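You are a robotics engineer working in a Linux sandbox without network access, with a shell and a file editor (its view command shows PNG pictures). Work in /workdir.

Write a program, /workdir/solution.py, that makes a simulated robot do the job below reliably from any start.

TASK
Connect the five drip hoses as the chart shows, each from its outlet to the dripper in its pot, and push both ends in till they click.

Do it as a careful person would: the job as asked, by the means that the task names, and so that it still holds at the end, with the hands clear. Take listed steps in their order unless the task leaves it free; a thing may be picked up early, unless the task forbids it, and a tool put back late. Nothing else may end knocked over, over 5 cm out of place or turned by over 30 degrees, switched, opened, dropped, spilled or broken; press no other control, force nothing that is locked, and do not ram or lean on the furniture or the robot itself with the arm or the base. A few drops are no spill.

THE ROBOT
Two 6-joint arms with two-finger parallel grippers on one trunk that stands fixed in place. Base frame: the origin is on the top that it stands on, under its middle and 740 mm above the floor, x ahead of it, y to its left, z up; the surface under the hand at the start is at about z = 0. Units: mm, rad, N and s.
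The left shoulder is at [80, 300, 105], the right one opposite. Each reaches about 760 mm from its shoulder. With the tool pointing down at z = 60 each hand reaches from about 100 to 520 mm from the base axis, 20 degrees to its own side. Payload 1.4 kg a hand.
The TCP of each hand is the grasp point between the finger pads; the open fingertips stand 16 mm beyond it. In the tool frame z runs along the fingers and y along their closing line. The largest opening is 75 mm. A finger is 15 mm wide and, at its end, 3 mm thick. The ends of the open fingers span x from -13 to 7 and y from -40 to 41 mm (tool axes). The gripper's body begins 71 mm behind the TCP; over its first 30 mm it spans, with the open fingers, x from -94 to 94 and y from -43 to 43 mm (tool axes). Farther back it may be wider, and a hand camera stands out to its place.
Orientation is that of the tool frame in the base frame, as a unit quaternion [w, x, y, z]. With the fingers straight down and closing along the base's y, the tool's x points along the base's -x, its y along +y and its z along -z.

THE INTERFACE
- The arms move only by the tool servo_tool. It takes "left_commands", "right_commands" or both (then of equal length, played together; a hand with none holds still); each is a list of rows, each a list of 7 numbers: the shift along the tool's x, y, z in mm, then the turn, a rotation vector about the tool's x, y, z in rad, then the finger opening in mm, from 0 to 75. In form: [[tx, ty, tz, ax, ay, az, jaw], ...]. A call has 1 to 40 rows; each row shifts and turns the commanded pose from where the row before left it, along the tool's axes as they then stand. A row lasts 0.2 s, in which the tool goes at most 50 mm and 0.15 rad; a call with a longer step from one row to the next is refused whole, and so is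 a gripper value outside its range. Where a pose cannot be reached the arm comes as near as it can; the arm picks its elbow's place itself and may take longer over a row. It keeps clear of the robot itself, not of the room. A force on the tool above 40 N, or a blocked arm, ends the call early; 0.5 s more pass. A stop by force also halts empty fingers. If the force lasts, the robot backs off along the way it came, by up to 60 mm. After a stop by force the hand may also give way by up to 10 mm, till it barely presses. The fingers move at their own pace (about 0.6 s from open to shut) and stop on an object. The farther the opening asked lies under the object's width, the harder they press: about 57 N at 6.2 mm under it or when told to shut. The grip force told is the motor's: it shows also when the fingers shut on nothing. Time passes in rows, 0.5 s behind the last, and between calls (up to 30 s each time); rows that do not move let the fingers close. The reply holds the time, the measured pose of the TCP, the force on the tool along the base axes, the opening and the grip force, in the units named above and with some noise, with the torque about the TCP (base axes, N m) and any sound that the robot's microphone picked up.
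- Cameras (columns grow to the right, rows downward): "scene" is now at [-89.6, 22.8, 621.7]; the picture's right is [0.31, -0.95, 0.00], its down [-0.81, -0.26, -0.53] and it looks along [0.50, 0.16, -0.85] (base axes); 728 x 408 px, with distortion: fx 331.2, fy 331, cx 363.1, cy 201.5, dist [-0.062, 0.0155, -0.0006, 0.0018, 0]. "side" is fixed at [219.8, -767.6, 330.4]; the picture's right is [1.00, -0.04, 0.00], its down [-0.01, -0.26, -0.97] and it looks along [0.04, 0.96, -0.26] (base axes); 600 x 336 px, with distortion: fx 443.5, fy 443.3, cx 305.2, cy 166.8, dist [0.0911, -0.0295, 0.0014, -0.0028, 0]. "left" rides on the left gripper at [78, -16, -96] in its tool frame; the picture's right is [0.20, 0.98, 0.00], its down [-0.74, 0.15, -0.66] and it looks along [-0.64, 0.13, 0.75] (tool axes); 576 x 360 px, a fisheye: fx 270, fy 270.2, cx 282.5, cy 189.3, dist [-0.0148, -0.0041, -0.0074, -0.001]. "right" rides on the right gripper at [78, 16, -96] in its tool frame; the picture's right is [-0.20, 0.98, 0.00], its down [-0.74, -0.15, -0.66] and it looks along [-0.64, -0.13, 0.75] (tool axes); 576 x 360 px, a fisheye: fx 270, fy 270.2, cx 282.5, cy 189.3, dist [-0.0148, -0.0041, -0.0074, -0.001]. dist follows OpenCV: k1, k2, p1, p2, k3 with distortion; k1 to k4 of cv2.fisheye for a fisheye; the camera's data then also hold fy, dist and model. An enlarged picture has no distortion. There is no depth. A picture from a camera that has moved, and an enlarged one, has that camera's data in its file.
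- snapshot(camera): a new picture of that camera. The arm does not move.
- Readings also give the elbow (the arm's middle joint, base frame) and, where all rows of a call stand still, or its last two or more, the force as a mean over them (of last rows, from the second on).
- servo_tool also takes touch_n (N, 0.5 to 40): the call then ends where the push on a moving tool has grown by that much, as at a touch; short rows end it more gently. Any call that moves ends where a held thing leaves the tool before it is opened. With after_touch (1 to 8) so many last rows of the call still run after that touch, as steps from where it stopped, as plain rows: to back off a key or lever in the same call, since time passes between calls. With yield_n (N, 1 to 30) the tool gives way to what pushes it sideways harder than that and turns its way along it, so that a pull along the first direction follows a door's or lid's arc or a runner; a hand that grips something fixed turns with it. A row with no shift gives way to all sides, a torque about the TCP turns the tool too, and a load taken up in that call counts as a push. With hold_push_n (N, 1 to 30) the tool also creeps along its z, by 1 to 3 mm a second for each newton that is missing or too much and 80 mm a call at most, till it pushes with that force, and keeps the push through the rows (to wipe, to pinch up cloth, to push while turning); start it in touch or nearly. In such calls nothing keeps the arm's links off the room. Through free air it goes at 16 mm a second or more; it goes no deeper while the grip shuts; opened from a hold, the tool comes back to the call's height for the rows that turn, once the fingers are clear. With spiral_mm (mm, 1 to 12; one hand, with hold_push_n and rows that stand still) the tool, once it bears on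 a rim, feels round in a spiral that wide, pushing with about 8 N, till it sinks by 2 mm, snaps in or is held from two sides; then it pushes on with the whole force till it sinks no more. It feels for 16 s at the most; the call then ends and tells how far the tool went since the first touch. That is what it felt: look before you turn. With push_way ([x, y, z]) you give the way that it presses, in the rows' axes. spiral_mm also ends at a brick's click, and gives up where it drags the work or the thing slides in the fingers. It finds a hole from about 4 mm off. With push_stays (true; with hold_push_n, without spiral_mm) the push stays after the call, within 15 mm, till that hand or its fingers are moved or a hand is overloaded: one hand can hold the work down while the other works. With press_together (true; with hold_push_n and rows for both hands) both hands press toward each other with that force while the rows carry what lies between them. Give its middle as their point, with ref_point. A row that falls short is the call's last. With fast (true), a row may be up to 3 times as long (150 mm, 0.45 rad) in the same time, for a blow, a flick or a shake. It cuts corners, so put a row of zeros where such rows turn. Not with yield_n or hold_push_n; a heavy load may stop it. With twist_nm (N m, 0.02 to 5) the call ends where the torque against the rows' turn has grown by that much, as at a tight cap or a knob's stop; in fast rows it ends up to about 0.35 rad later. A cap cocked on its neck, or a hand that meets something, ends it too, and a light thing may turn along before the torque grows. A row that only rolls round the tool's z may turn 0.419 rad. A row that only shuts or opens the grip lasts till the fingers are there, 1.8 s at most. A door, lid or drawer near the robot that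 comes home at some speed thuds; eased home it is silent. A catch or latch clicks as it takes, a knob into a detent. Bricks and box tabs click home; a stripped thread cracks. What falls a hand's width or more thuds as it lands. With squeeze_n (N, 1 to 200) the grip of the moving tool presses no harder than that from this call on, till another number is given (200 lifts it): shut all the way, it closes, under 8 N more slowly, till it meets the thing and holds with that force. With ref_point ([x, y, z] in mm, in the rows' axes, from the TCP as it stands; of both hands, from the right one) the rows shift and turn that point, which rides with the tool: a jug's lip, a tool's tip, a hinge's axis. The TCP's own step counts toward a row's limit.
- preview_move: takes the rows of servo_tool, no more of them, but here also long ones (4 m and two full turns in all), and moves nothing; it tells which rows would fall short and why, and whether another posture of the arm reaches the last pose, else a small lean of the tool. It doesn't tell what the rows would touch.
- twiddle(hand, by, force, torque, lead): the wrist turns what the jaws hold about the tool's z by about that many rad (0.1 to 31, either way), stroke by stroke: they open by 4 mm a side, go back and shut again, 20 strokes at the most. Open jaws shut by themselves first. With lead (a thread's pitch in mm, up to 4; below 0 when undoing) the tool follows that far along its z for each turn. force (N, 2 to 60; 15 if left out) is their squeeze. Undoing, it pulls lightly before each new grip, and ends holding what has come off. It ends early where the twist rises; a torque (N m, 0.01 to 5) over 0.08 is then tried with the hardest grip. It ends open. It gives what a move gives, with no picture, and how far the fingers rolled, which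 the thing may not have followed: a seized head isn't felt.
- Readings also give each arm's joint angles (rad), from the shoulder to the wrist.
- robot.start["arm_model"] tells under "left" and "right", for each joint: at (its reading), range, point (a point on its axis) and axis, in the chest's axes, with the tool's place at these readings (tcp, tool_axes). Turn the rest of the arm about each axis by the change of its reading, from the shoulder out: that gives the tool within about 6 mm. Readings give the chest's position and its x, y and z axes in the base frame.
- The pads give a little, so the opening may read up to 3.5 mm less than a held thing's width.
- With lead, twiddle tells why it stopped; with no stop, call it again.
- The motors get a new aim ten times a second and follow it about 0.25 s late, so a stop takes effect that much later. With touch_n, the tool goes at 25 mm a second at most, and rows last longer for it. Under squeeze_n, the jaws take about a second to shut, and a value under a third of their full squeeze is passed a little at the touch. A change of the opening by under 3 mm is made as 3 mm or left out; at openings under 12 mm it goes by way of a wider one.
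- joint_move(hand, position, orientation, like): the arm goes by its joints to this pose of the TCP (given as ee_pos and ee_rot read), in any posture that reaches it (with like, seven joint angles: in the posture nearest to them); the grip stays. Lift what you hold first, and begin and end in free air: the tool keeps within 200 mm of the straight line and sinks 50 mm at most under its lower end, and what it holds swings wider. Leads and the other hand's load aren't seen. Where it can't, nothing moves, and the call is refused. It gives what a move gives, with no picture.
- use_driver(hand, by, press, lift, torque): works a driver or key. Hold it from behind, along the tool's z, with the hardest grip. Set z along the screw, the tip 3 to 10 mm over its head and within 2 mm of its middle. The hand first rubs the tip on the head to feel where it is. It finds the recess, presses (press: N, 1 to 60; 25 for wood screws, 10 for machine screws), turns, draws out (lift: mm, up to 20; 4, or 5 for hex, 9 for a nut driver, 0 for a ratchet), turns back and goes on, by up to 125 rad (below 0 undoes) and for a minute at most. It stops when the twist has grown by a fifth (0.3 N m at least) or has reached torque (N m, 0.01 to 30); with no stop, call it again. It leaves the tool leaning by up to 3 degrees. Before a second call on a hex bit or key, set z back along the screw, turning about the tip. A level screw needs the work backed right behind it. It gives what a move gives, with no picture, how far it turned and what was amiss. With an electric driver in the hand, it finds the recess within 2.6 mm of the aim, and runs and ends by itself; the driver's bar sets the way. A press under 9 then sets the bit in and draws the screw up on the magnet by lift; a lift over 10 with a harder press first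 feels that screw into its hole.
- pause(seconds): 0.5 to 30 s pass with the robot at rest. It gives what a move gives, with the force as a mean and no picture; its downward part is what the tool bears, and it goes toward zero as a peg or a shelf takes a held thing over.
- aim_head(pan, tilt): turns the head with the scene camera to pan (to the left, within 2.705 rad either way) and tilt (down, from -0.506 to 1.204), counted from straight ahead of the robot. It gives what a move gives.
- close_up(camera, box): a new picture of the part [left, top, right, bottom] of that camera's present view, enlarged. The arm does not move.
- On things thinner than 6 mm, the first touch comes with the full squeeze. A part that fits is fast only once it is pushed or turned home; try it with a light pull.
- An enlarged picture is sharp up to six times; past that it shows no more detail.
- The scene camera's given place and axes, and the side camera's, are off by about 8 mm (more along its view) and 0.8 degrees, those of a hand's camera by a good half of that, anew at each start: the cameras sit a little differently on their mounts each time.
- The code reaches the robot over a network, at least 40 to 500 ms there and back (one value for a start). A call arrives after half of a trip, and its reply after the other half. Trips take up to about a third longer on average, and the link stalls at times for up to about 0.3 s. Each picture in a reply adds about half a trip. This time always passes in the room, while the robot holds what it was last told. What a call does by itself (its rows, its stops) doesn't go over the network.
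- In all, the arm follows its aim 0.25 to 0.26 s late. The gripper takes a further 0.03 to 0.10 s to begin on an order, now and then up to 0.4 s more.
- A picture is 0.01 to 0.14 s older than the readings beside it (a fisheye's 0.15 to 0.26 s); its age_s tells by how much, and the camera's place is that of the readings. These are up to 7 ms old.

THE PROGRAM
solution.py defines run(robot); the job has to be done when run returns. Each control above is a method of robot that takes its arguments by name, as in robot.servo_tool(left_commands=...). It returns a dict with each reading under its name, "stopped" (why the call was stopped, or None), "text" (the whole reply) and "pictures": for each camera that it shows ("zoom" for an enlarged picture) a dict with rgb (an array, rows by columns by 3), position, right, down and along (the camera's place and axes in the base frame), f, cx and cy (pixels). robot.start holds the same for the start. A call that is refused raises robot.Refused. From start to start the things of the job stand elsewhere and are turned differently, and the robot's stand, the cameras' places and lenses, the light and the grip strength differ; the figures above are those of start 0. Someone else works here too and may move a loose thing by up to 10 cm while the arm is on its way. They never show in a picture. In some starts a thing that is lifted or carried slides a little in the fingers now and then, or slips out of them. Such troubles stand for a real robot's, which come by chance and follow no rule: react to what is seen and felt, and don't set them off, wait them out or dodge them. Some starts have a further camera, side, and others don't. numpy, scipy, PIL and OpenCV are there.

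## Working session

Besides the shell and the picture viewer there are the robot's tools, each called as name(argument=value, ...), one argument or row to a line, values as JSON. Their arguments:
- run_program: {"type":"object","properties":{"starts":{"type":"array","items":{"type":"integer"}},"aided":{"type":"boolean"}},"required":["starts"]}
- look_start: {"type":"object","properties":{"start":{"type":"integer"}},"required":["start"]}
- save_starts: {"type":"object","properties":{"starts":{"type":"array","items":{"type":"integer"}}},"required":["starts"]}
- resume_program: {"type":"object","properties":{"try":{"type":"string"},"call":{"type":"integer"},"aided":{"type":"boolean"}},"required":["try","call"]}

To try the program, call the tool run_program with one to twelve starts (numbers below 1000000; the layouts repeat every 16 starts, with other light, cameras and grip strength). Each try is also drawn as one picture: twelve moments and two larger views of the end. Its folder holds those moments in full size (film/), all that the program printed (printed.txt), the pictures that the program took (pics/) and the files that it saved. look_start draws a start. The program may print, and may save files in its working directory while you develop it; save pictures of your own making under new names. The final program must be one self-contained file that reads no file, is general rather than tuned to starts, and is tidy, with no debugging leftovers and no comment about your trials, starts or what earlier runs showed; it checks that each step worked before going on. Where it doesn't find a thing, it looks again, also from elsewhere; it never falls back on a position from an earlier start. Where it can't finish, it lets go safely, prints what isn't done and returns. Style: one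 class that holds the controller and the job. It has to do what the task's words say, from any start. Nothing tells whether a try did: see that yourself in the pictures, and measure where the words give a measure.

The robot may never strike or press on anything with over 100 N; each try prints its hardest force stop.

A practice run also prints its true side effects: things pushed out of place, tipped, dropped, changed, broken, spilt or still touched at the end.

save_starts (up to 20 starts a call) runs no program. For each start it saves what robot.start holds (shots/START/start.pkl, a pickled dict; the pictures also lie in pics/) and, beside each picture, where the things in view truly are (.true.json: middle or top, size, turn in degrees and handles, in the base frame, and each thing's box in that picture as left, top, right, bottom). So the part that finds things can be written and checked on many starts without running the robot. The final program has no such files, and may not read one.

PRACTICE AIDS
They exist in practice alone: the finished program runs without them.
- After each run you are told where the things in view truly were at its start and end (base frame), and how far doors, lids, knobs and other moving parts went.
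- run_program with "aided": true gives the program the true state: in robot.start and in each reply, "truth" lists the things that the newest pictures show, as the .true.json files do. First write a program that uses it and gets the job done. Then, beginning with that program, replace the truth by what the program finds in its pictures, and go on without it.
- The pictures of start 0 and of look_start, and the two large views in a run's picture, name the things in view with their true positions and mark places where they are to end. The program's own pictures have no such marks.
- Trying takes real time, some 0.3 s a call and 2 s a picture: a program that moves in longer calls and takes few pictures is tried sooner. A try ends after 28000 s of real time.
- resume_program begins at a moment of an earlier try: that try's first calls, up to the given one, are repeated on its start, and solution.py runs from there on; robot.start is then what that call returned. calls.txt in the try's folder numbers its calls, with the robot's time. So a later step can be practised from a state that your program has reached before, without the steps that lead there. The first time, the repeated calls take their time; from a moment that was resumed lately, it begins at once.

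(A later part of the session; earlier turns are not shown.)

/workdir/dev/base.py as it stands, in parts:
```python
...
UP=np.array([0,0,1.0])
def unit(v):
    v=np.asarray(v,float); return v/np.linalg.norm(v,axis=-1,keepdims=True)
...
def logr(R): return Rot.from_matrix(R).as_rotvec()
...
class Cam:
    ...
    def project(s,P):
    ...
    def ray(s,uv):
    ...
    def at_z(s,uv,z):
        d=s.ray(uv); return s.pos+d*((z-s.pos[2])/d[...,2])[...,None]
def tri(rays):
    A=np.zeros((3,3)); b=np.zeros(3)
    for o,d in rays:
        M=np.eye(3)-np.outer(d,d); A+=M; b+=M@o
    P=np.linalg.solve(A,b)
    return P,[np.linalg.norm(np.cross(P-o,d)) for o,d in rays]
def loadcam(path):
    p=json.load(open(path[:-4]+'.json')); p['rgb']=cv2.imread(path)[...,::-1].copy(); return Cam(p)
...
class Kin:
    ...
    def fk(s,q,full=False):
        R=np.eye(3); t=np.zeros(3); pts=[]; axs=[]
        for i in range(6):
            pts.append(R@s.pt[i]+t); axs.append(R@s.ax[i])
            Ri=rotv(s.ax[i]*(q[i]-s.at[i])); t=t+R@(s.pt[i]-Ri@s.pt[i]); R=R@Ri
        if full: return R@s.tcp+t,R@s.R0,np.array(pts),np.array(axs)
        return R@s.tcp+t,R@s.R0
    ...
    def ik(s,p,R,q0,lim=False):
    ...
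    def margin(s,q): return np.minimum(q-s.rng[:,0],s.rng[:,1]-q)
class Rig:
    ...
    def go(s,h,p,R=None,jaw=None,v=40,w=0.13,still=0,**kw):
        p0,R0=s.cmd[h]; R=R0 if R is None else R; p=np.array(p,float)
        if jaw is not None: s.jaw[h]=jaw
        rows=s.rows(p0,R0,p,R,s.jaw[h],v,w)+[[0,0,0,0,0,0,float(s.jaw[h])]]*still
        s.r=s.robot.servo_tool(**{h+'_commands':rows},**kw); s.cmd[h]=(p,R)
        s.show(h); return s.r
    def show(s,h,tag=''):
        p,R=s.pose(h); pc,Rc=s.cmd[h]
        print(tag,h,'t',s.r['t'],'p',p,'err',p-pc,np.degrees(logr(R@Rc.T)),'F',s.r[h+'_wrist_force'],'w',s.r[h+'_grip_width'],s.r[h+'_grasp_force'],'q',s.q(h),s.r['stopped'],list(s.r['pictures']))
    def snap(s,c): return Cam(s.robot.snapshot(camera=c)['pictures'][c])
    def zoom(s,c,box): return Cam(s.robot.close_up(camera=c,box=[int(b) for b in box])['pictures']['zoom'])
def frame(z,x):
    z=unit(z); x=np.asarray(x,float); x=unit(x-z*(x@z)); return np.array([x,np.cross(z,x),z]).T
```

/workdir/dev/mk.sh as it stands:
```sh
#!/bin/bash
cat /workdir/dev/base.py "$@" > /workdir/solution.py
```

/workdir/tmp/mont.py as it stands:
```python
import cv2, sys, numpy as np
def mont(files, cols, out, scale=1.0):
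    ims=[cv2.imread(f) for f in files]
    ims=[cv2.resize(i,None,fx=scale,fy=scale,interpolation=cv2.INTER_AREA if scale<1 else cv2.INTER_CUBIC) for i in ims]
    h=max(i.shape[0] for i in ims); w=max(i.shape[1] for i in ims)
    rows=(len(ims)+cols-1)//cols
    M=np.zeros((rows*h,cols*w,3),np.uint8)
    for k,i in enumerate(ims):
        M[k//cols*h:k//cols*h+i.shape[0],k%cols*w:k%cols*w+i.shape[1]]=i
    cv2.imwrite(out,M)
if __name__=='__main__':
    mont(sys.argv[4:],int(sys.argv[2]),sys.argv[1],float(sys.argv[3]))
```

View /workdir/tmp/a.png

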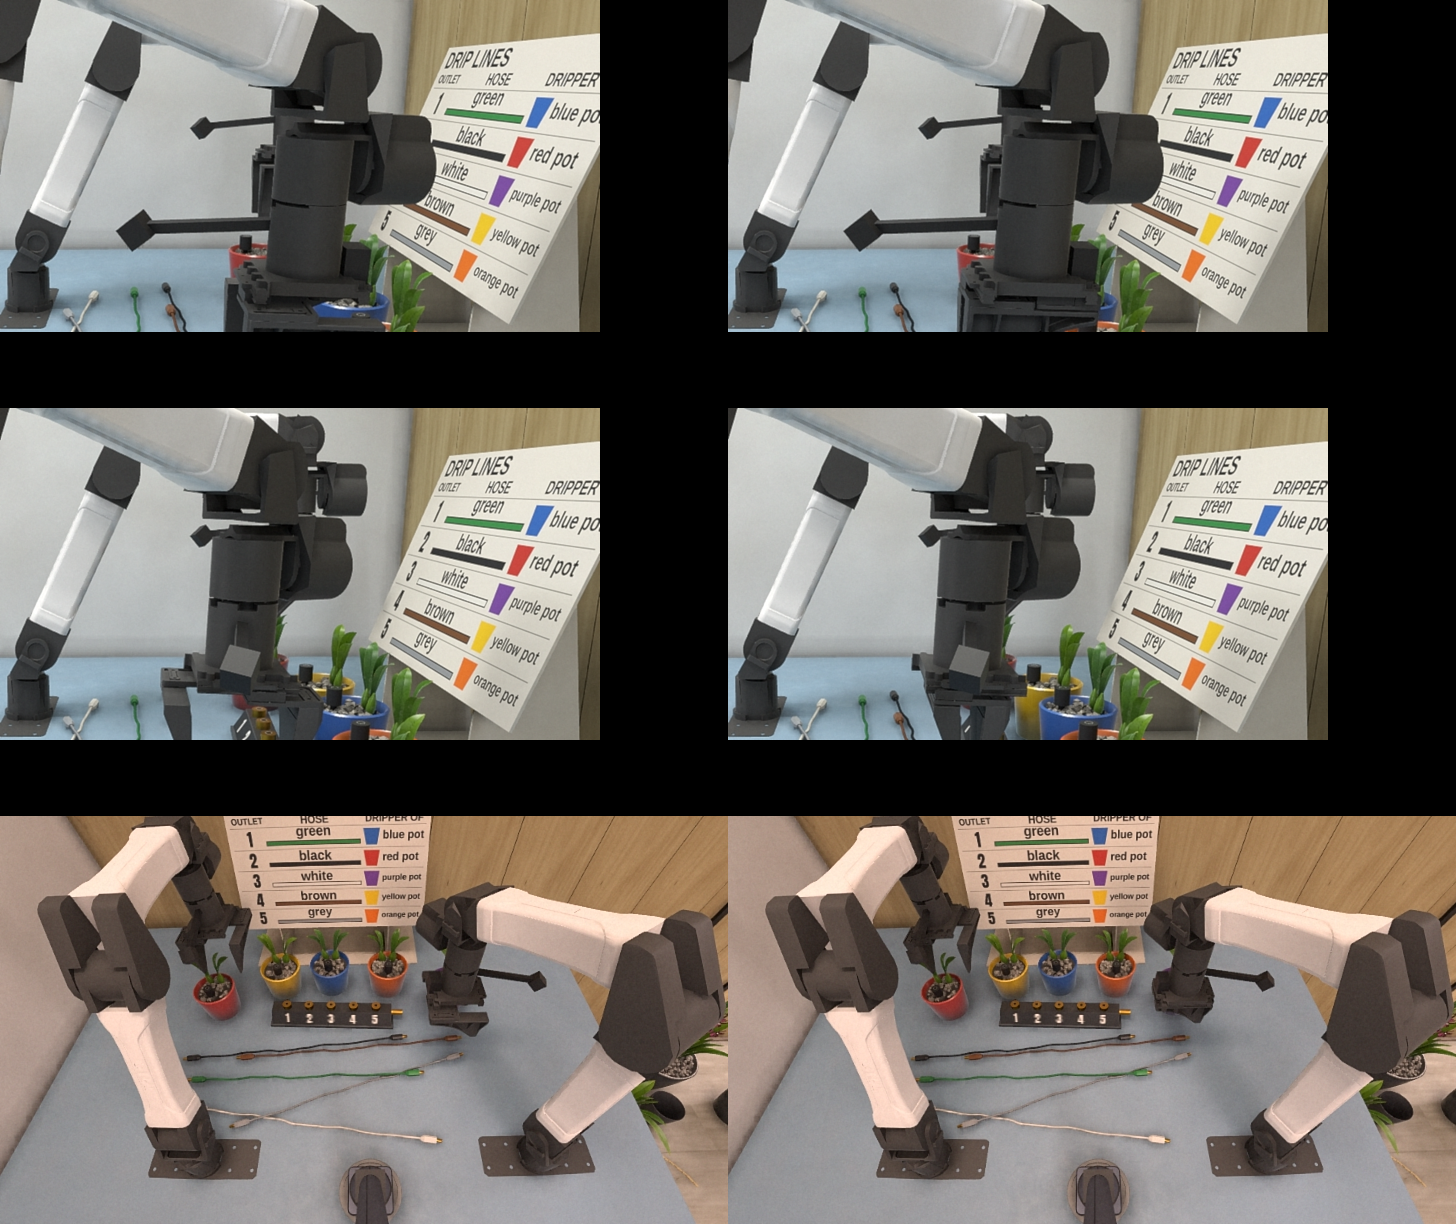

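```bash
cd /workdir; cat > dev/e2.py <<'E'
def run(robot):
    g=Rig(robot)
    D=frame([0,0,-1],[-1,0,0])
    g.go('right',[397,-330,135],D)
    g.go('right',[260,-400,110],D,jaw=12,still=3)
    g.snap('side')
    c=Cam(robot.start['pictures']['side']); u=c.project([270,-400,170])
    g.zoom('side',[u[0]-150,u[1]-110,u[0]+150,u[1]+110])
    g.snap('right')
    g.zoom('right',[200,100,380,280])
    g.go('right',[260,-400,110],frame([0,0,-1],[0,-1,0]),still=2)
    g.zoom('side',[u[0]-150,u[1]-110,u[0]+150,u[1]+110])
    g.go('right',[260,-400,110],frame([0,0,-1],[0,-1,0]),jaw=40,still=3)
    g.zoom('side',[u[0]-150,u[1]-110,u[0]+150,u[1]+110])
E
dev/mk.sh dev/e2.py
```

```text
(no output)
```

run_program(
  starts=[0],
)

```text
start 0: the program crashed; ended at 3 s after 4 calls; force stops 0; side effects: none; picture: runs/004_start0/film.png
truly, at the start (base frame, mm): green drip hose middle [222.0, 130.0, 3.0]; green hose connector middle [216.0, 356.0, 6.0], turned -179.0 degrees; green hose connector middle [226.0, -96.0, 6.0], turned -172.0 degrees; black drip hose middle [290.0, 157.0, 3.0]; black hose connector middle [266.0, 382.0, 6.0], turned -175.0 degrees; black hose connector middle [313.0, -69.0, 6.0], turned -175.0 degrees; white drip hose middle [122.0, 111.0, 3.0]; white hose connector middle [154.0, 335.0, 6.0], turned 171.0 degrees; white hose connector middle [90.0, -114.0, 6.0], turned 172.0 degrees; brown drip hose middle [288.0, 37.0, 3.0]; brown hose connector middle [268.0, 263.0, 6.0], turned -175.0 degrees; brown hose connector middle [308.0, -188.0, 6.0], turned -175.0 degrees; grey drip hose middle [196.0, 32.0, 3.0]; grey hose connector middle [122.0, 246.0, 6.0], turned -89.0 degrees; grey hose connector middle [262.0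, -184.0, 6.0], turned -164.0 degrees; red orchid pot middle [406.0, 342.0, 74.0], turned -89.0 degrees
truly, at the end (base frame, mm): green drip hose middle [222.0, 130.0, 3.0]; green hose connector middle [216.0, 356.0, 6.0], turned -179.0 degrees; green hose connector middle [226.0, -96.0, 6.0], turned -172.0 degrees; black drip hose middle [290.0, 157.0, 3.0]; black hose connector middle [266.0, 382.0, 6.0], turned -175.0 degrees; black hose connector middle [313.0, -69.0, 6.0], turned -175.0 degrees; white drip hose middle [122.0, 111.0, 3.0]; white hose connector middle [154.0, 335.0, 6.0], turned 171.0 degrees; white hose connector middle [90.0, -114.0, 6.0], turned 172.0 degrees; brown drip hose middle [288.0, 37.0, 3.0]; brown hose connector middle [268.0, 263.0, 6.0], turned -175.0 degrees; brown hose connector middle [308.0, -188.0, 6.0], turned -175.0 degrees; grey drip hose middle [196.0, 32.0, 3.0]; grey hose connector middle [122.0, 246.0, 6.0], turned -89.0 degrees; grey hose connector middle [262.0, -184.0, 6.0], turned -164.0 degrees; red orchid pot middle [406.0, 342.0, 74.0], turned -89.0 degrees
 right t 0.8 p [ 396.1 -327.1  125.5] err [-0.9  2.9 -9.5] [ 0.34  1.26 -0.34] F [1.7, 0.4, -0.5] w 74.9 0.0 q [-0.07  0.45  1.27  1.44  1.57 -0.07] None []
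 right t 2.9 p [ 261.2 -398.1  110.9] err [1.2 1.9 0.9] [ 0.11  0.57 -0.23] F [1.4, -0.1, 1.2] w 12.2 0.1 q [-0.38 -0.02  1.9   1.27  1.57 -0.38] None []
Traceback (most recent call last):
  File "solution.py", line 116, in run
    g.zoom('side',[u[0]-150,u[1]-110,u[0]+150,u[1]+110])
    ~~~~~~^^^^^^^^^^^^^^^^^^^^^^^^^^^^^^^^^^^^^^^^^^^^^^
  File "solution.py", line 106, in zoom
    def zoom(s,c,box): return Cam(s.robot.close_up(camera=c,box=[int(b) for b in box])['pictures']['zoom'])
                                  ~~~~~~~~~~~~~~~~^^^^^^^^^^^^^^^^^^^^^^^^^^^^^^^^^^^^
Refused: 341 is not a number from 0 to 336
```

```bash
cd /workdir; P=runs/004_start0/pics; ls $P | grep png; python3 tmp/mont.py tmp/a.png 3 1 $P/*_zoom.png $P/00[1-9]_right.png
```

```text
000_left.png
000_right.png
000_scene.png
000_side.png
003_side.png[ WARN:0@0.007] global loadsave.cpp:275 findDecoder imread_('runs/004_start0/pics/*_zoom.png'): can't open/read file: check file path/integrity
[ WARN:0@0.007] global loadsave.cpp:275 findDecoder imread_('runs/004_start0/pics/00[1-9]_right.png'): can't open/read file: check file path/integrity
Traceback (most recent call last):
  File "/workdir/tmp/mont.py", line 12, in <module>
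    mont(sys.argv[4:],int(sys.argv[2]),sys.argv[1],float(sys.argv[3]))
    ~~~~^^^^^^^^^^^^^^^^^^^^^^^^^^^^^^^^^^^^^^^^^^^^^^^^^^^^^^^^^^^^^^
  File "/workdir/tmp/mont.py", line 4, in mont
    ims=[cv2.resize(i,None,fx=scale,fy=scale,interpolation=cv2.INTER_AREA if scale<1 else cv2.INTER_CUBIC) for i in ims]
         ~~~~~~~~~~^^^^^^^^^^^^^^^^^^^^^^^^^^^^^^^^^^^^^^^^^^^^^^^^^^^^^^^^^^^^^^^^^^^^^^^^^^^^^^^^^^^^^^^
cv2.error: OpenCV(4.12.0) /io/opencv/modules/imgproc/src/resize.cpp:4208: error: (-215:Assertion failed) !ssize.empty() in function 'resize'
```

View /workdir/tmp/a.png

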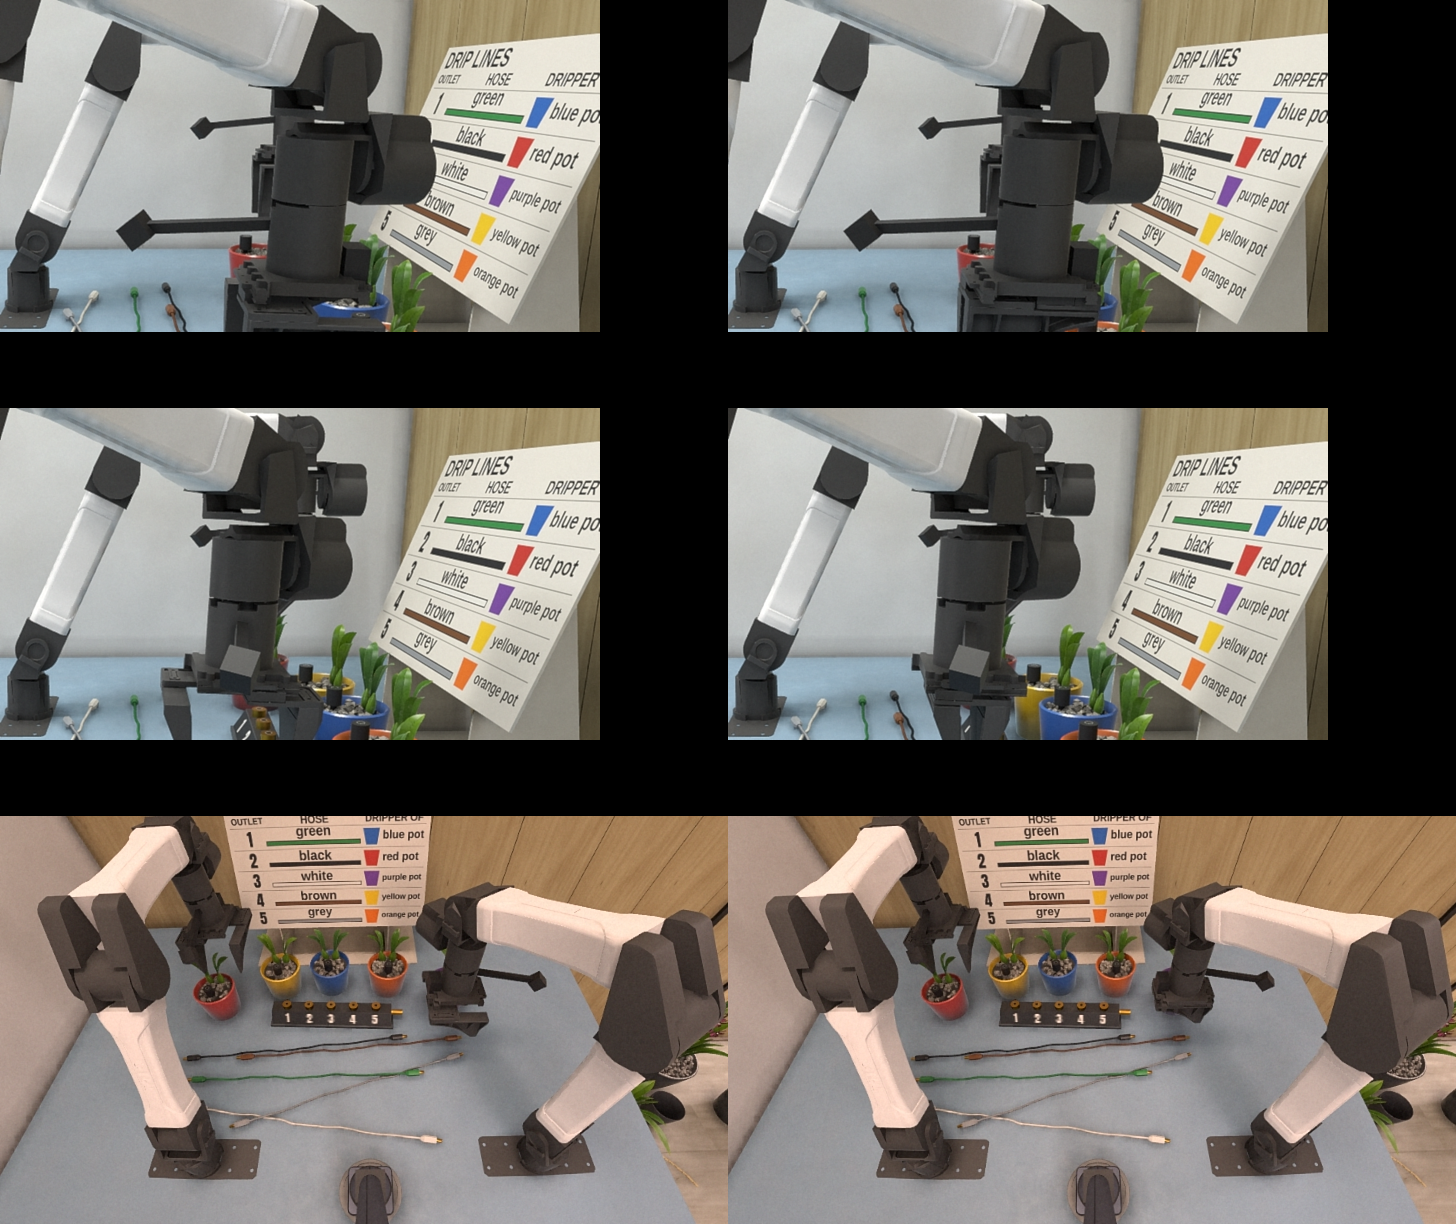

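```bash
cd /workdir; python3 - <<'E'
s=open('dev/base.py').read()
s=s.replace("""    def zoom(s,c,box): return Cam(s.robot.close_up(camera=c,box=[int(b) for b in box])['pictures']['zoom'])""",
"""    def zoom(s,c,box):
        W,H={'scene':(728,408),'side':(600,336)}.get(c,(576,360)); b=np.array(box,float)
        b[0::2]+=max(0,-b[0])-max(0,b[2]-W); b[1::2]+=max(0,-b[1])-max(0,b[3]-H)
        return Cam(s.robot.close_up(camera=c,box=[int(x) for x in b])['pictures']['zoom'])""")
open('dev/base.py','w').write(s)
E
sed -i 's/260,-400,110/260,-330,110/g; s/270,-400,170/270,-330,170/' dev/e2.py; dev/mk.sh dev/e2.py; rm tmp/a.png
```

```text
(no output)
```

run_program(
  starts=[0],
  aided=true,
)

```text
start 0: the program ran to its end; ended at 10 s after 10 calls; force stops 0; side effects: none; picture: runs/005_start0/film.png
truly, at the start (base frame, mm): green drip hose middle [222.0, 130.0, 3.0]; green hose connector middle [216.0, 356.0, 6.0], turned -179.0 degrees; green hose connector middle [226.0, -96.0, 6.0], turned -172.0 degrees; black drip hose middle [290.0, 157.0, 3.0]; black hose connector middle [266.0, 382.0, 6.0], turned -175.0 degrees; black hose connector middle [313.0, -69.0, 6.0], turned -175.0 degrees; white drip hose middle [122.0, 111.0, 3.0]; white hose connector middle [154.0, 335.0, 6.0], turned 171.0 degrees; white hose connector middle [90.0, -114.0, 6.0], turned 172.0 degrees; brown drip hose middle [288.0, 37.0, 3.0]; brown hose connector middle [268.0, 263.0, 6.0], turned -175.0 degrees; brown hose connector middle [308.0, -188.0, 6.0], turned -175.0 degrees; grey drip hose middle [196.0, 32.0, 3.0]; grey hose connector middle [122.0, 246.0, 6.0], turned -89.0 degrees; grey hose connector middle [262.0, -184.0, 6.0], turned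 -164.0 degrees; red orchid pot middle [406.0, 342.0, 74.0], turned -89.0 degrees
truly, at the end (base frame, mm): green drip hose middle [222.0, 130.0, 3.0]; green hose connector middle [216.0, 356.0, 6.0], turned -179.0 degrees; green hose connector middle [226.0, -96.0, 6.0], turned -172.0 degrees; black drip hose middle [290.0, 157.0, 3.0]; black hose connector middle [266.0, 382.0, 6.0], turned -175.0 degrees; black hose connector middle [313.0, -69.0, 6.0], turned -175.0 degrees; white drip hose middle [122.0, 111.0, 3.0]; white hose connector middle [154.0, 335.0, 6.0], turned 171.0 degrees; white hose connector middle [90.0, -114.0, 6.0], turned 172.0 degrees; brown drip hose middle [288.0, 37.0, 3.0]; brown hose connector middle [268.0, 263.0, 6.0], turned -175.0 degrees; brown hose connector middle [308.0, -188.0, 6.0], turned -175.0 degrees; grey drip hose middle [196.0, 32.0, 3.0]; grey hose connector middle [122.0, 246.0, 6.0], turned -89.0 degrees; grey hose connector middle [262.0, -184.0, 6.0], turned -164.0 degrees; red orchid pot middle [406.0, 342.0, 74.0], turned -89.0 degrees
 right t 1.0 p [ 396.8 -327.4  127.8] err [-0.2  2.6 -7.2] [ 0.23  1.03 -0.23] F [5.1, 1.1, 1.0] w 74.9 0.0 q [-0.07  0.45  1.26  1.45  1.57 -0.07] None []
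 right t 3.1 p [ 260.7 -328.2  110.5] err [0.7 1.8 0.5] [ 0.23  0.92 -0.11] F [1.3, 0.7, 1.1] w 12.2 0.1 q [-0.12 -0.08  1.96  1.27  1.57 -0.12] None []
 right t 7.7 p [ 263.9 -329.9  111.1] err [3.9 0.1 1.1] [ 0.16 -0.32 -0.65] F [0.6, -0.5, 1.0] w 12.2 0.1 q [ 0.07 -0.26  2.11  1.29  1.57 -1.49] None []
 right t 9.7 p [ 263.  -329.8  110.3] err [3.  0.2 0.3] [ 0.08 -0.24 -0.65] F [1.7, 0.1, 0.7] w 40.3 0.1 q [ 0.07 -0.26  2.11  1.29  1.57 -1.49] None []
```

```bash
cd /workdir; P=runs/005_start0/pics; ls $P | grep png; python3 tmp/mont.py tmp/a.png 3 1 $P/*_zoom.png $P/00[1-9]_right.png
```

```text
000_left.png
000_right.png
000_scene.png
000_side.png
003_side.png
004_zoom.png
005_right.png
006_zoom.png
009_zoom.png
011_zoom.png
```

View /workdir/tmp/a.png

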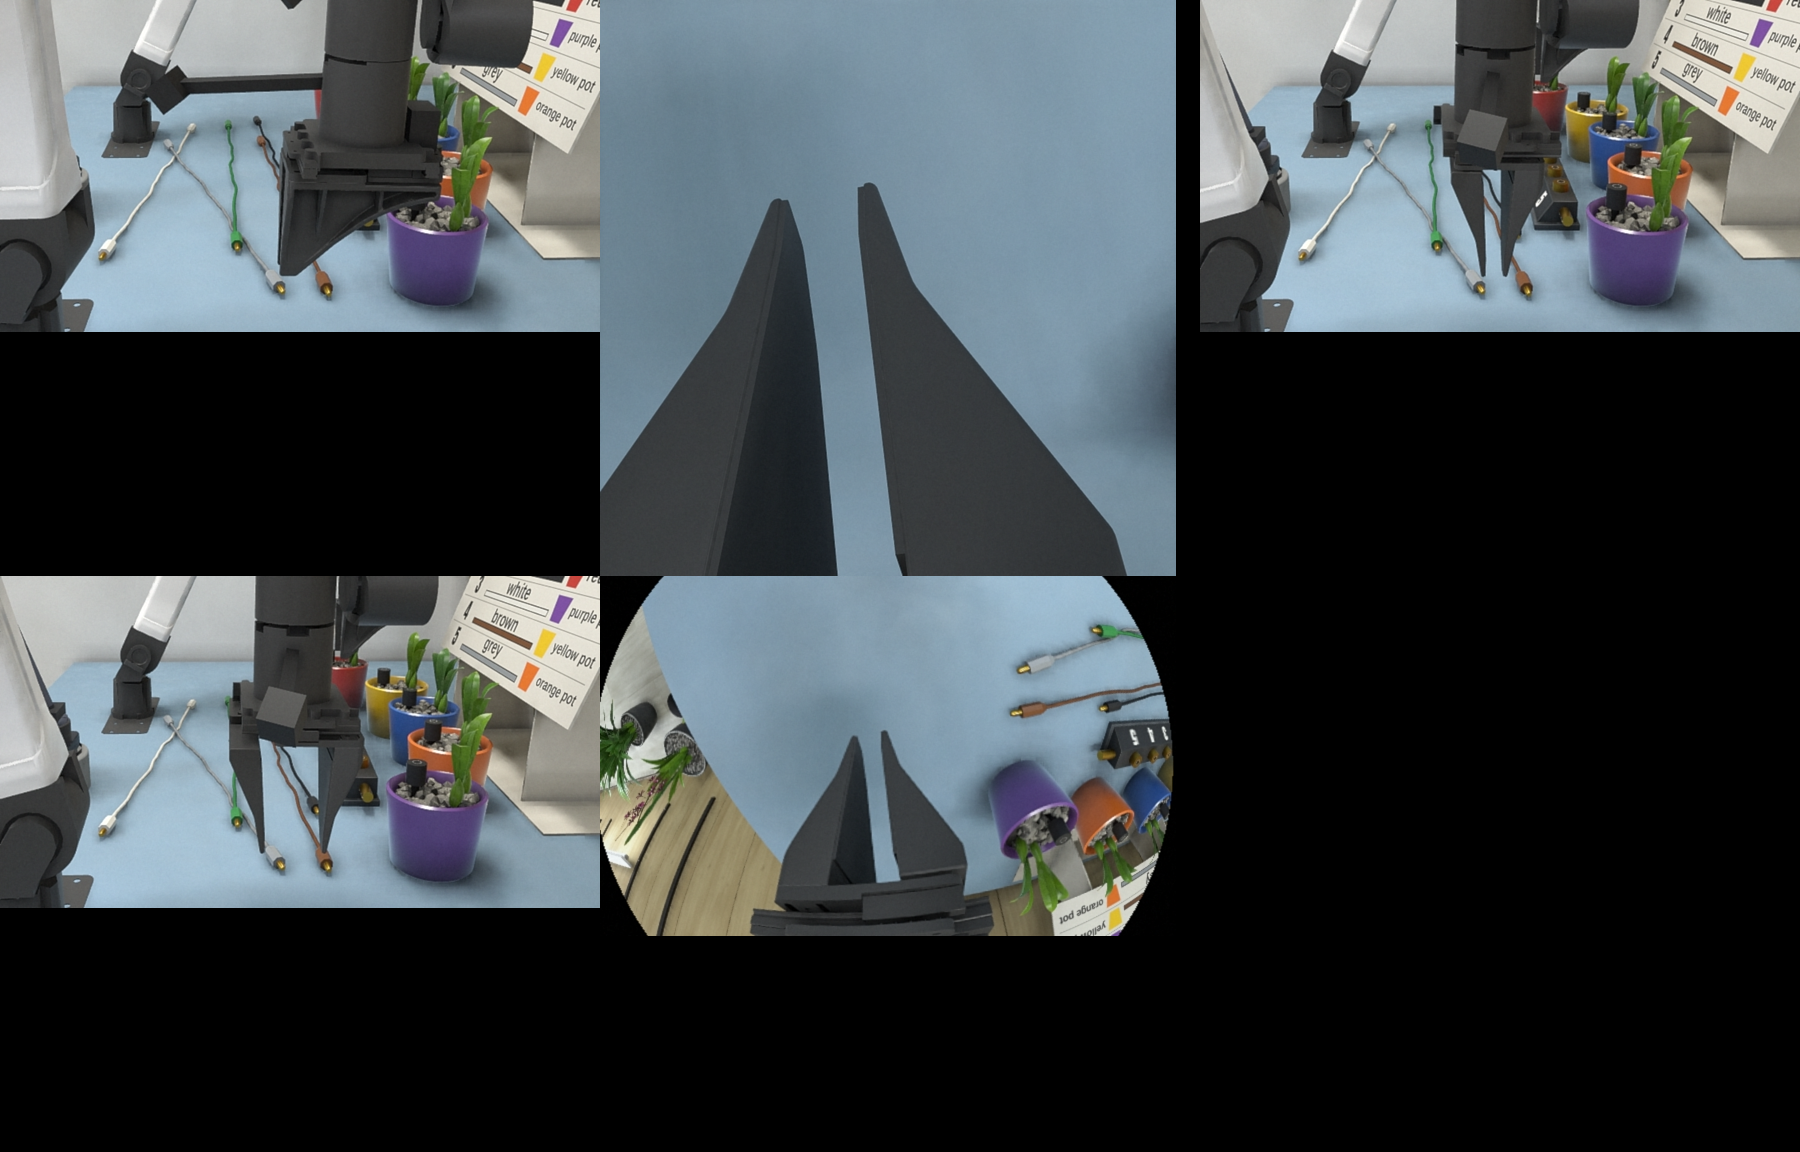

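```bash
cd /workdir; cat > tmp/m.py <<'E'
import sys; sys.path.insert(0,'dev')
from base import *
c=loadcam('runs/005_start0/pics/004_zoom.png')
tcp=np.array([260.7,-328.2,110.5])
for name,uv,dy in [('tip f',(281,275),-8),('tip b',(297,275),-8),('knee',(345,235),-15),('knee2',(390,212),-20),('front top',(281,150),-25),('back',(440,200),-25),('back top',(440,160),-25),('box',(437,103),0),('cam c',(168,88),-16),('cam lo',(166,112),-16),('cam fr',(150,92),-16),('cam top',(175,66),-16),('cyl f',(325,60),0),('cyl b',(408,60),0),('motor',(532,65),0),('motor',(430,65),0)]:
    d=c.ray(uv); P=c.pos+d*(tcp[1]+dy-c.pos[1])/d[1]
    print(name,'tool x,z',-(P-tcp)[[0,2]])
P='runs/002_start0/pics/'
s3=loadcam(P+'003_zoom.png'); s4=loadcam(P+'004_zoom.png'); s7=loadcam(P+'007_zoom.png'); l=loadcam(P+'014_zoom.png'); l2=loadcam(P+'013_zoom.png'); sd=loadcam(P+'010_zoom.png')
R=lambda c,uv:(c.pos,c.ray(uv))
o1=tri([R(s3,(962-728,330)),R(l,((922-540)/.9,(867-518)/.9)),R(sd,(222/.9,35/.9))]); print(o1)
print(tri([R(s3,(1089-728,331)),R(l,((754-540)/.9,(829-518)/.9)),R(sd,(230/.9,54/.9))]))
print(tri([R(s3,(1218-728,333)),R(l,((576-540)/.9,(789-518)/.9)),R(sd,(239/.9,77/.9))]))
print(tri([R(s4,(152,746-409)),R(sd,(249/.9,102/.9))]))
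print(tri([R(s4,(282,748-409)),R(sd,(260/.9,131/.9))]))
print('purple',tri([R(s4,(702,606-409)),R(sd,(372/.9,139/.9))]))
print('orange',tri([R(s4,(355,509-409)),R(sd,(403/.9,58/.9))]))
print('red',tri([R(s7,(910-728,825-818)),R(l2,(246/.9,(811-518)/.9))]))
for z in (40,42,44,46): print(z,s3.at_z((962-728,330),z),s4.at_z((282,748-409),z))
for z in (90,95,100): print(z,s3.at_z((903-728,113),z),s3.at_z((1200-728,92),z),s4.at_z((355,100),z),s4.at_z((702,606-409),z),s7.at_z((910-728,7),z))
import glob
for s in range(16):
    T=json.load(open(f'shots/{s}/pics/000_scene.true.json'))['things']
    print(s,[(t['name'][:3],int(t['centre'][0]),int(t['centre'][1]),int(t['centre'][2])) for t in T if 'drip hose' not in t['name']], 'side' if os.path.exists(f'shots/{s}/pics/000_side.png') else '')
E
python3 tmp/m.py | tr -d "'" 
```

```text
tip f tool x,z [ 4.13 18.82]
tip b tool x,z [-7.3  19.06]
knee tool x,z [-39.28 -14.81]
knee2 tool x,z [-68.45 -33.7 ]
front top tool x,z [  6.58 -80.61]
back tool x,z [-100.43  -44.04]
back top tool x,z [-98.34 -72.36]
box tool x,z [-101.64 -104.58]
cam c tool x,z [  79.07 -120.45]
cam lo tool x,z [  80.89 -104.49]
cam fr tool x,z [  90.68 -117.92]
cam top tool x,z [  74.16 -134.8 ]
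cyl f tool x,z [ -24.13 -134.89]
cyl b tool x,z [ -79.88 -134.48]
motor tool x,z [-164.55 -130.44]
motor tool x,z [ -94.98 -130.97]
(array([385.79, 177.28,  34.57]), [np.float64(4.67596356994417), np.float64(2.513146920769572), np.float64(3.5903078811485223)])
(array([384.47, 128.18,  34.78]), [np.float64(5.138230357688372), np.float64(3.758903557486256), np.float64(4.1587357821695425)])
(array([383.47,  78.48,  33.76]), [np.float64(5.7962141229810635), np.float64(5.2299638668156865), np.float64(5.076094691463136)])
(array([376.32,  22.05,  40.22]), [np.float64(2.185325335076117), np.float64(2.185325335076115)])
(array([374.15, -28.28,  40.64]), [np.float64(1.448790363998859), np.float64(1.4487903639990358)])
purple (array([ 396.21, -182.85,   96.89]), [np.float64(0.33027356575761296), np.float64(0.33027356575745276)])
orange (array([448.56, -56.8 ,  95.13]), [np.float64(0.8170148712944215), np.float64(0.8170148712944556)])
red (array([401.43, 351.98,  65.29]), [np.float64(0.6062446777334554), np.float64(0.6062446777335367)])
40 [376.97 172.09  40.  ] [372.83 -28.37  40.  ]
42 [375.43 171.51  42.  ] [371.3  -28.28  42.  ]
44 [373.89 170.93  44.  ] [369.78 -28.18  44.  ]
46 [372.35 170.35  46.  ] [368.25 -28.08  46.  ]
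90 [445.67 196.11  90.  ] [457.3   80.58  90.  ] [452.45 -57.28  90.  ] [ 401.88 -185.15   90.  ] [380.35 337.2   90.  ]
95 [440.83 194.3   95.  ] [452.35  79.84  95.  ] [447.54 -56.75  95.  ] [ 397.45 -183.43   95.  ] [376.11 334.08  95.  ]
100 [435.99 192.48 100.  ] [447.4  79.1 100. ] [442.64 -56.22 100.  ] [ 393.01 -181.72  100.  ] [371.88 330.97 100.  ]
0 [(gre, 216, 356, 6), (gre, 226, -96, 6), (bla, 266, 382, 6), (bla, 313, -69, 6), (whi, 154, 335, 6), (whi, 90, -114, 6), (bro, 268, 263, 6), (bro, 308, -188, 6), (gre, 122, 246, 6), (gre, 262, -184, 6), (red, 406, 342, 74)] side
1 [(gre, 284, 155, 6), (gre, 307, -297, 6), (bla, 405, 208, 6), (bla, 369, -221, 7), (whi, 232, 271, 6), (whi, 283, -179, 6), (bro, 323, 146, 6), (bro, 363, -305, 6), (gre, 140, 211, 6), (gre, 258, -226, 6), (red, 489, 232, 74)] side
2 [(gre, 276, 165, 6), (gre, 289, -287, 6), (bla, 256, 257, 6), (bla, 328, -186, 6), (whi, 200, 164, 6), (whi, 248, -283, 6), (bro, 252, 320, 6), (bro, 201, -128, 6), (gre, 183, 301, 6), (gre, 57, -134, 6), (red, 388, 339, 74)] side
3 [(gre, 278, 213, 6), (gre, 273, -240, 6), (bla, 352, 179, 6), (bla, 360, -274, 6), (whi, 214, 75, 6), (whi, 316, -367, 6), (bro, 318, 128, 6), (bro, 281, -323, 6), (gre, 177, 54, 6), (gre, 257, -392, 6), (pur, 473, -339, 74)] side
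4 [(gre, 289, 97, 6), (gre, 359, -351, 6), (bla, 359, 269, 6), (bla, 340, -184, 6), (whi, 182, 110, 6), (whi, 250, -334, 6), (bro, 373, 185, 6), (bro, 370, -268, 6), (gre, 265, 252, 6), (gre, 142, -183, 6), (red, 466, 254, 74)] side
5 [(gre, 293, 147, 6), (gre, 369, -299, 6), (bla, 352, 272, 6), (bla, 333, -180, 6), (whi, 146, 185, 6), (whi, 198, -265, 6), (bro, 319, 253, 6), (bro, 261, -196, 6), (gre, 225, 80, 6), (gre, 267, -371, 6), (pur, 459, -275, 74)] side
6 [(gre, 294, 116, 6), (gre, 367, -329, 6), (bla, 374, 207, 6), (bla, 343, -236, 6), (whi, 136, 148, 6), (whi, 193, -301, 6), (bro, 349, 268, 6), (bro, 311, -183, 6), (gre, 236, 172, 6), (gre, 232, -281, 6), (red, 458, 259, 74)] side
7 [(gre, 359, 69, 6), (gre, 296, -378, 6), (bla, 371, 148, 6), (bla, 363, -305, 6), (whi, 173, 61, 6), (whi, 201, -391, 6), (bro, 331, 179, 6), (bro, 328, -274, 6), (gre, 190, 180, 6), (gre, 221, -272, 6), (pur, 437, -327, 74)] side
8 [(gre, 291, 173, 6), (gre, 398, -267, 6), (bla, 353, 247, 6), (bla, 374, -205, 6), (whi, 201, 328, 6), (whi, 235, -120, 6), (bro, 260, 321, 6), (bro, 326, -128, 6), (gre, 243, 229, 6), (gre, 208, -219, 6), (red, 432, 291, 74)] side
9 [(gre, 243, 86, 6), (gre, 331, -358, 6), (bla, 365, 285, 6), (bla, 338, -167, 6), (whi, 139, 121, 6), (whi, 245, -320, 6), (bro, 303, 175, 6), (bro, 295, -261, 6), (gre, 293, 263, 6), (gre, 226, -185, 6), (pur, 468, -283, 74)] side
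10 [(gre, 233, 153, 6), (gre, 196, -296, 6), (bla, 250, 260, 6), (bla, 275, -192, 6), (whi, 149, 340, 6), (whi, 98, -110, 6), (bro, 194, 280, 6), (bro, 193, -173, 6), (gre, 143, 115, 6), (gre, 254, -324, 6), (red, 333, 309, 74)] side
11 [(gre, 283, 372, 6), (gre, 223, -76, 6), (bla, 382, 374, 6), (bla, 343, -78, 6), (whi, 215, 215, 6), (whi, 262, -216, 6), (bro, 334, 199, 6), (bro, 330, -254, 6), (gre, 257, 250, 6), (gre, 300, -201, 6), (red, 475, 329, 74)] side
12 [(gre, 178, 240, 6), (gre, 230, -197, 6), (bla, 302, 283, 6), (bla, 332, -169, 6), (whi, 174, 195, 6), (whi, 176, -258, 6), (bro, 248, 322, 6), (bro, 280, -130, 6), (gre, 203, -72, 6), (yel, 478, 192, 74), (red, 391, 324, 74)] side
13 [(gre, 174, 120, 6), (gre, 242, -327, 6), (bla, 306, 245, 6), (bla, 299, -208, 6), (whi, 108, 59, 6), (whi, 201, -384, 6), (bro, 243, 246, 6), (bro, 285, -198, 6), (gre, 214, 185, 6), (gre, 203, -266, 6), (pur, 407, -272, 74)] side
14 [(gre, 231, 294, 6), (gre, 270, -149, 6), (bla, 334, 176, 6), (bla, 409, -271, 6), (whi, 258, 171, 6), (whi, 249, -279, 6), (bro, 288, 303, 6), (bro, 331, -148, 6), (gre, 221, 243, 6), (gre, 230, -210, 6), (red, 453, 278, 74)] side
15 [(gre, 338, 339, 6), (gre, 285, -111, 6), (bla, 346, 233, 6), (bla, 375, -220, 6), (whi, 208, 257, 6), (whi, 128, -190, 6), (bro, 388, 289, 6), (bro, 363, -163, 6), (gre, 286, 326, 6), (gre, 249, -125, 6), (pur, 460, -236, 74)] side
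```

```bash
cd /workdir; cat >> dev/base.py <<'E'
def pick_R(a,th):
    a=unit([a[0],a[1],0]); c,s=np.cos(th),np.sin(th)
    return frame(c*a-s*UP,s*a+c*UP)
def plug_R(az,th):
    h=np.array([np.cos(az),np.sin(az),0]); c,s=np.cos(th),np.sin(th)
    return frame(s*h-c*UP,-s*UP-c*h)
def solve(k,p,R):
    best=None
    sg=np.sign(k.ax[0][2]); W=p+R@np.array([-44,0,-165.])
    az=np.arctan2(W[1]-k.pt[0][1],W[0]-k.pt[0][0])
    for q5 in (0.8,-0.5):
      for q7 in (0,1.5,-1.5):
        q,e=k.ik(p,R,[az*sg,0.2,1.7,q5,1.57,q7],lim=True)
        if e<0.5: return q,e
        if best is None or e<best[1]: best=(q,e)
    return best
E
cat > tmp/m.py <<'E'
import sys,pickle; sys.path.insert(0,'dev')
from base import *
d=pickle.load(open('shots/0/start.pkl','rb'))
K={h:Kin(d['arm_model'][h],np.array(d['chest position'])) for h in('left','right')}
th=np.radians(62)
print('left hand pick, pin direction 90+-; rows x, cols y; best margin (deg) or -- ')
for ang in (70,90,110):
  print('pin az',ang)
  for x in (60,100,150,200,300,400):
    o=''
    for y in (-200,-100,0,50,100,150,200,250,300,350,400):
        a=np.radians(ang); q,e=solve(K['left'],np.array([x,y,15.]),pick_R([np.cos(a),np.sin(a)],th))
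        o+=('%4d/%d'%(np.degrees(K['left'].margin(q).min()),K['left'].margin(q).argmin()+1) if e<0.5 else '    --')
    print('%4d'%x,o)
print('plug')
for P in [(373,172,55),(373,-28,55),(440,-150,55),(376,334,110),(452,80,110),(530,-50,110),(330,310,110)]:
    o=''
    for az in range(-90,91,15):
        q,e=solve(K['left'],np.array(P,float),plug_R(np.radians(az),th))
        o+=('%4d/%d'%(np.degrees(K['left'].margin(q).min()),K['left'].margin(q).argmin()+1) if e<0.5 else '    --')
    print('%-16s'%str(P),o)
print('pick any direction')
for P in [(250,100,15),(250,0,15),(200,200,15),(330,250,15),(150,50,15)]:
    o=''
    for az in range(-180,180,20):
        a=np.radians(az); q,e=solve(K['left'],np.array(P,float),pick_R([np.cos(a),np.sin(a)],th))
        o+=('%4d/%d'%(np.degrees(K['left'].margin(q).min()),K['left'].margin(q).argmin()+1) if e<0.5 else '    --')
    print('%-16s'%str(P),o)
E
python3 tmp/m.py
```

```text
left hand pick, pin direction 90+-; rows x, cols y; best margin (deg) or -- 
pin az 70
  60     --    --   3/4  11/4  16/4  21/4  23/4  23/4  18/3  11/3   6/1
 100     --    --   4/4  12/4  18/4  22/4  24/4  24/4  17/3   9/3    --
 150     --    --   5/4  13/4  19/4  23/4  26/4  27/4  18/3  10/3   6/3
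 200     --    --   5/4  14/4  20/4  25/4  29/4  31/3  22/3  15/3  10/3
 300     --    --   2/4  12/4  20/4  27/4  33/4  38/4  36/3  24/6   8/6
 400     --    --    --   5/4  16/4  24/4  31/4  37/6  28/6  18/6   7/6
pin az 90
  60     --    --   2/4  10/4  15/4  20/4  23/4  23/4  18/3  10/3    --
 100     --    --   1/4   9/4  15/4  20/4  23/4  24/4  19/3  11/3   6/3
 150     --    --   0/4   9/4  15/4  20/4  23/4  26/4  23/3  16/3  11/3
 200     --    --    --   7/4  14/4  20/4  24/4  28/4  30/3  23/3  18/3
 300     --    --    --   2/4  10/4  17/4  23/4  29/4  34/4  40/4  32/6
 400     --    --    --    --   0/4  10/4  17/4  24/4  30/4  36/4  31/6
pin az 110
  60     --    --   3/4  11/4  16/4  21/4  23/4  23/4  18/3  11/3   6/3
 100     --    --   2/4  10/4  15/4  19/4  22/4  23/4  22/3  15/3  11/3
 150     --    --    --   7/4  13/4  18/4  22/4  24/4  26/4  22/3  18/3
 200     --    --    --   4/4  11/4  16/4  21/4  24/4  28/4  31/3  28/3
 300     --    --    --    --   3/4  10/4  16/4  21/4  26/4  30/4  35/4
 400     --    --    --    --    --    --   5/4  12/4  17/4  22/4  26/4
plug
(373, 172, 55)     25/5  30/5  29/3  22/3  18/3  18/3  21/3  29/3  30/5  26/5   0/6    --    --
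(373, -28, 55)     40/5  49/3  43/3  42/3  44/3  50/3  37/5  28/5  19/4    --    --    --    --
(440, -150, 55)    45/5  60/5  76/4  75/4  66/5  50/5  37/5  14/3    --    --    --    --    --
(376, 334, 110)      --   0/6  25/5  30/5  34/3  27/3  24/3  24/3  28/3  36/3  28/5  22/4    --
(452, 80, 110)     28/5  38/5  52/5  50/3  48/3  49/3  53/5  39/5  29/5  13/4    --    --    --
(530, -50, 110)    35/5  47/5  62/5  78/5  80/5  64/5  48/5  36/5    --    --    --    --    --
(330, 310, 110)      --   0/6  25/5  30/5  26/3  21/3  19/3  20/3  24/3  32/5  26/5   6/6    --
pick any direction
(250, 100, 15)     14/4  22/4  32/4  37/6  14/6    --    --    --    --   5/6  29/6  36/4  25/4  16/4  10/4   6/4   6/4   8/4
(250, 0, 15)        7/4  20/4  34/4  18/6    --    --    --    --    --  12/6  35/6  23/4  10/4    --    --    --    --    --
(200, 200, 15)     21/4  24/4  29/4  32/3  23/3  14/3    --    --    --  10/3  19/3  28/3  32/4  26/4  22/4  19/4  18/4  19/4
(330, 250, 15)      6/4   9/4  15/4  24/4  34/4  33/6   9/6    --    --    --    --  10/6  34/6  33/4  23/4  15/4   9/4   6/4
(150, 50, 15)      24/4  34/4  34/6  11/6    --    --    --    --  11/6  34/6  34/4  24/4  16/4  11/4   8/4   8/4  11/4  16/4
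```

```bash
cd /workdir; cat >> dev/base.py <<'E'
def jgo(s,h,p,R,jaw=None,still=0,**kw):
    k=s.kin[h]; q1,e=solve(k,np.array(p,float),R); assert e<0.5,('unreachable',p,e)
    p0,R0=s.cmd[h]; q0,_=k.ik(p0,R0,s.q(h))
    if jaw is not None: s.jaw[h]=jaw
    n=2
    while True:
        P=[(p0,R0)]+[k.fk(q0+(q1-q0)*i/n) for i in range(1,n+1)]
        rows=[[*map(float,A.T@(b-a)),*map(float,logr(A.T@B)),float(s.jaw[h])] for (a,A),(b,B) in zip(P,P[1:])]
        r=np.array(rows)
        if np.linalg.norm(r[:,:3],axis=1).max()<40 and np.linalg.norm(r[:,3:6],axis=1).max()<0.14: break
        n+=1
    s.r=s.robot.servo_tool(**{h+'_commands':rows+[[0,0,0,0,0,0,float(s.jaw[h])]]*still},**kw); s.cmd[h]=P[-1]; s.show(h,'zmin %d'%min(a[2] for a,_ in P))
Rig.jgo=jgo
def notes(r): return [l for l in r['text'].split('\n') if not any(l.startswith(k) for k in ('t:','left_','right_','chest','head pan')) and 'joints allow' not in l]
def zoom_at(s,c,P,half=45):
    p=s.robot.snapshot(camera=c)['pictures'][c] if not hasattr(s,'nosnap') else None
    cam=Cam(p); u=cam.project(P); hw=half*1.6
    return cam,s.zoom(c,[u[0]-hw,u[1]-half,u[0]+hw,u[1]+half])
Rig.zoom_at=zoom_at
E
cat > dev/e3.py <<'E'
def run(robot):
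    g=Rig(robot); th=np.radians(62); h='right'
    robot.aim_head(pan=0.0,tilt=0.95)
    a=unit([0.09,-1,0]); C=np.array([308,-188,6.]); R=pick_R(a,th)
    g.go(h,[330,-330,125])
    g.go(h,[260,-260,125])
    g.jgo(h,C+[-30,0,130],R,jaw=35,still=2)
    g.zoom_at(h,C)
    g.go(h,C+[0,0,60],R,still=2)
    g.zoom_at(h,C); g.snap('scene')
    g.go(h,C+[0,0,35],R,still=2)
    g.zoom_at(h,C); g.snap('scene')
E
dev/mk.sh dev/e3.py
```

```text
(no output)
```

run_program(
  starts=[0],
  aided=true,
)

```text
start 0: the program crashed; ended at 4 s after 3 calls; force stops 0; side effects: none; picture: runs/006_start0/film.png
truly, at the start (base frame, mm): green drip hose middle [222.0, 130.0, 3.0]; green hose connector middle [216.0, 356.0, 6.0], turned -179.0 degrees; green hose connector middle [226.0, -96.0, 6.0], turned -172.0 degrees; black drip hose middle [290.0, 157.0, 3.0]; black hose connector middle [266.0, 382.0, 6.0], turned -175.0 degrees; black hose connector middle [313.0, -69.0, 6.0], turned -175.0 degrees; white drip hose middle [122.0, 111.0, 3.0]; white hose connector middle [154.0, 335.0, 6.0], turned 171.0 degrees; white hose connector middle [90.0, -114.0, 6.0], turned 172.0 degrees; brown drip hose middle [288.0, 37.0, 3.0]; brown hose connector middle [268.0, 263.0, 6.0], turned -175.0 degrees; brown hose connector middle [308.0, -188.0, 6.0], turned -175.0 degrees; grey drip hose middle [196.0, 32.0, 3.0]; grey hose connector middle [122.0, 246.0, 6.0], turned -89.0 degrees; grey hose connector middle [262.0, -184.0, 6.0], turned -164.0 degrees; red orchid pot middle [406.0, 342.0, 74.0], turned -89.0 degrees
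truly, at the end (base frame, mm): green drip hose middle [222.0, 130.0, 3.0]; green hose connector middle [216.0, 356.0, 6.0], turned -179.0 degrees; green hose connector middle [226.0, -96.0, 6.0], turned -172.0 degrees; black drip hose middle [290.0, 157.0, 3.0]; black hose connector middle [266.0, 382.0, 6.0], turned -175.0 degrees; black hose connector middle [313.0, -69.0, 6.0], turned -175.0 degrees; white drip hose middle [122.0, 111.0, 3.0]; white hose connector middle [154.0, 335.0, 6.0], turned 171.0 degrees; white hose connector middle [90.0, -114.0, 6.0], turned 172.0 degrees; brown drip hose middle [288.0, 37.0, 3.0]; brown hose connector middle [268.0, 263.0, 6.0], turned -175.0 degrees; brown hose connector middle [308.0, -188.0, 6.0], turned -175.0 degrees; grey drip hose middle [196.0, 32.0, 3.0]; grey hose connector middle [122.0, 246.0, 6.0], turned -89.0 degrees; grey hose connector middle [262.0, -184.0, 6.0], turned -164.0 degrees; red orchid pot middle [406.0, 342.0, 74.0], turned -89.0 degrees
 right t 2.4 p [ 329.5 -326.5  123.3] err [-0.5  3.5 -1.7] [-0.    0.46 -0.11] F [4.4, 0.3, 2.2] w 74.9 0.0 q [-0.09  0.19  1.63  1.36  1.56 -0.08] None []
 right t 3.6 p [ 260.2 -261.   125.5] err [ 0.2 -1.   0.5] [-0.23  0.46  0.23] F [1.8, 0.1, 1.6] w 74.9 0.0 q [ 0.15 -0.07  1.89  1.34  1.56  0.15] None []
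Traceback (most recent call last):
  File "solution.py", line 153, in run
    g.jgo(h,C+[-30,0,130],R,jaw=35,still=2)
    ~~~~~^^^^^^^^^^^^^^^^^^^^^^^^^^^^^^^^^^
  File "solution.py", line 129, in jgo
    k=s.kin[h]; q1,e=solve(k,np.array(p,float),R); assert e<0.5,('unreachable',p,e)
                                                          ^^^^^
AssertionError: ('unreachable', array([ 278., -188.,  136.]), np.float64(6.991362746965177))
```

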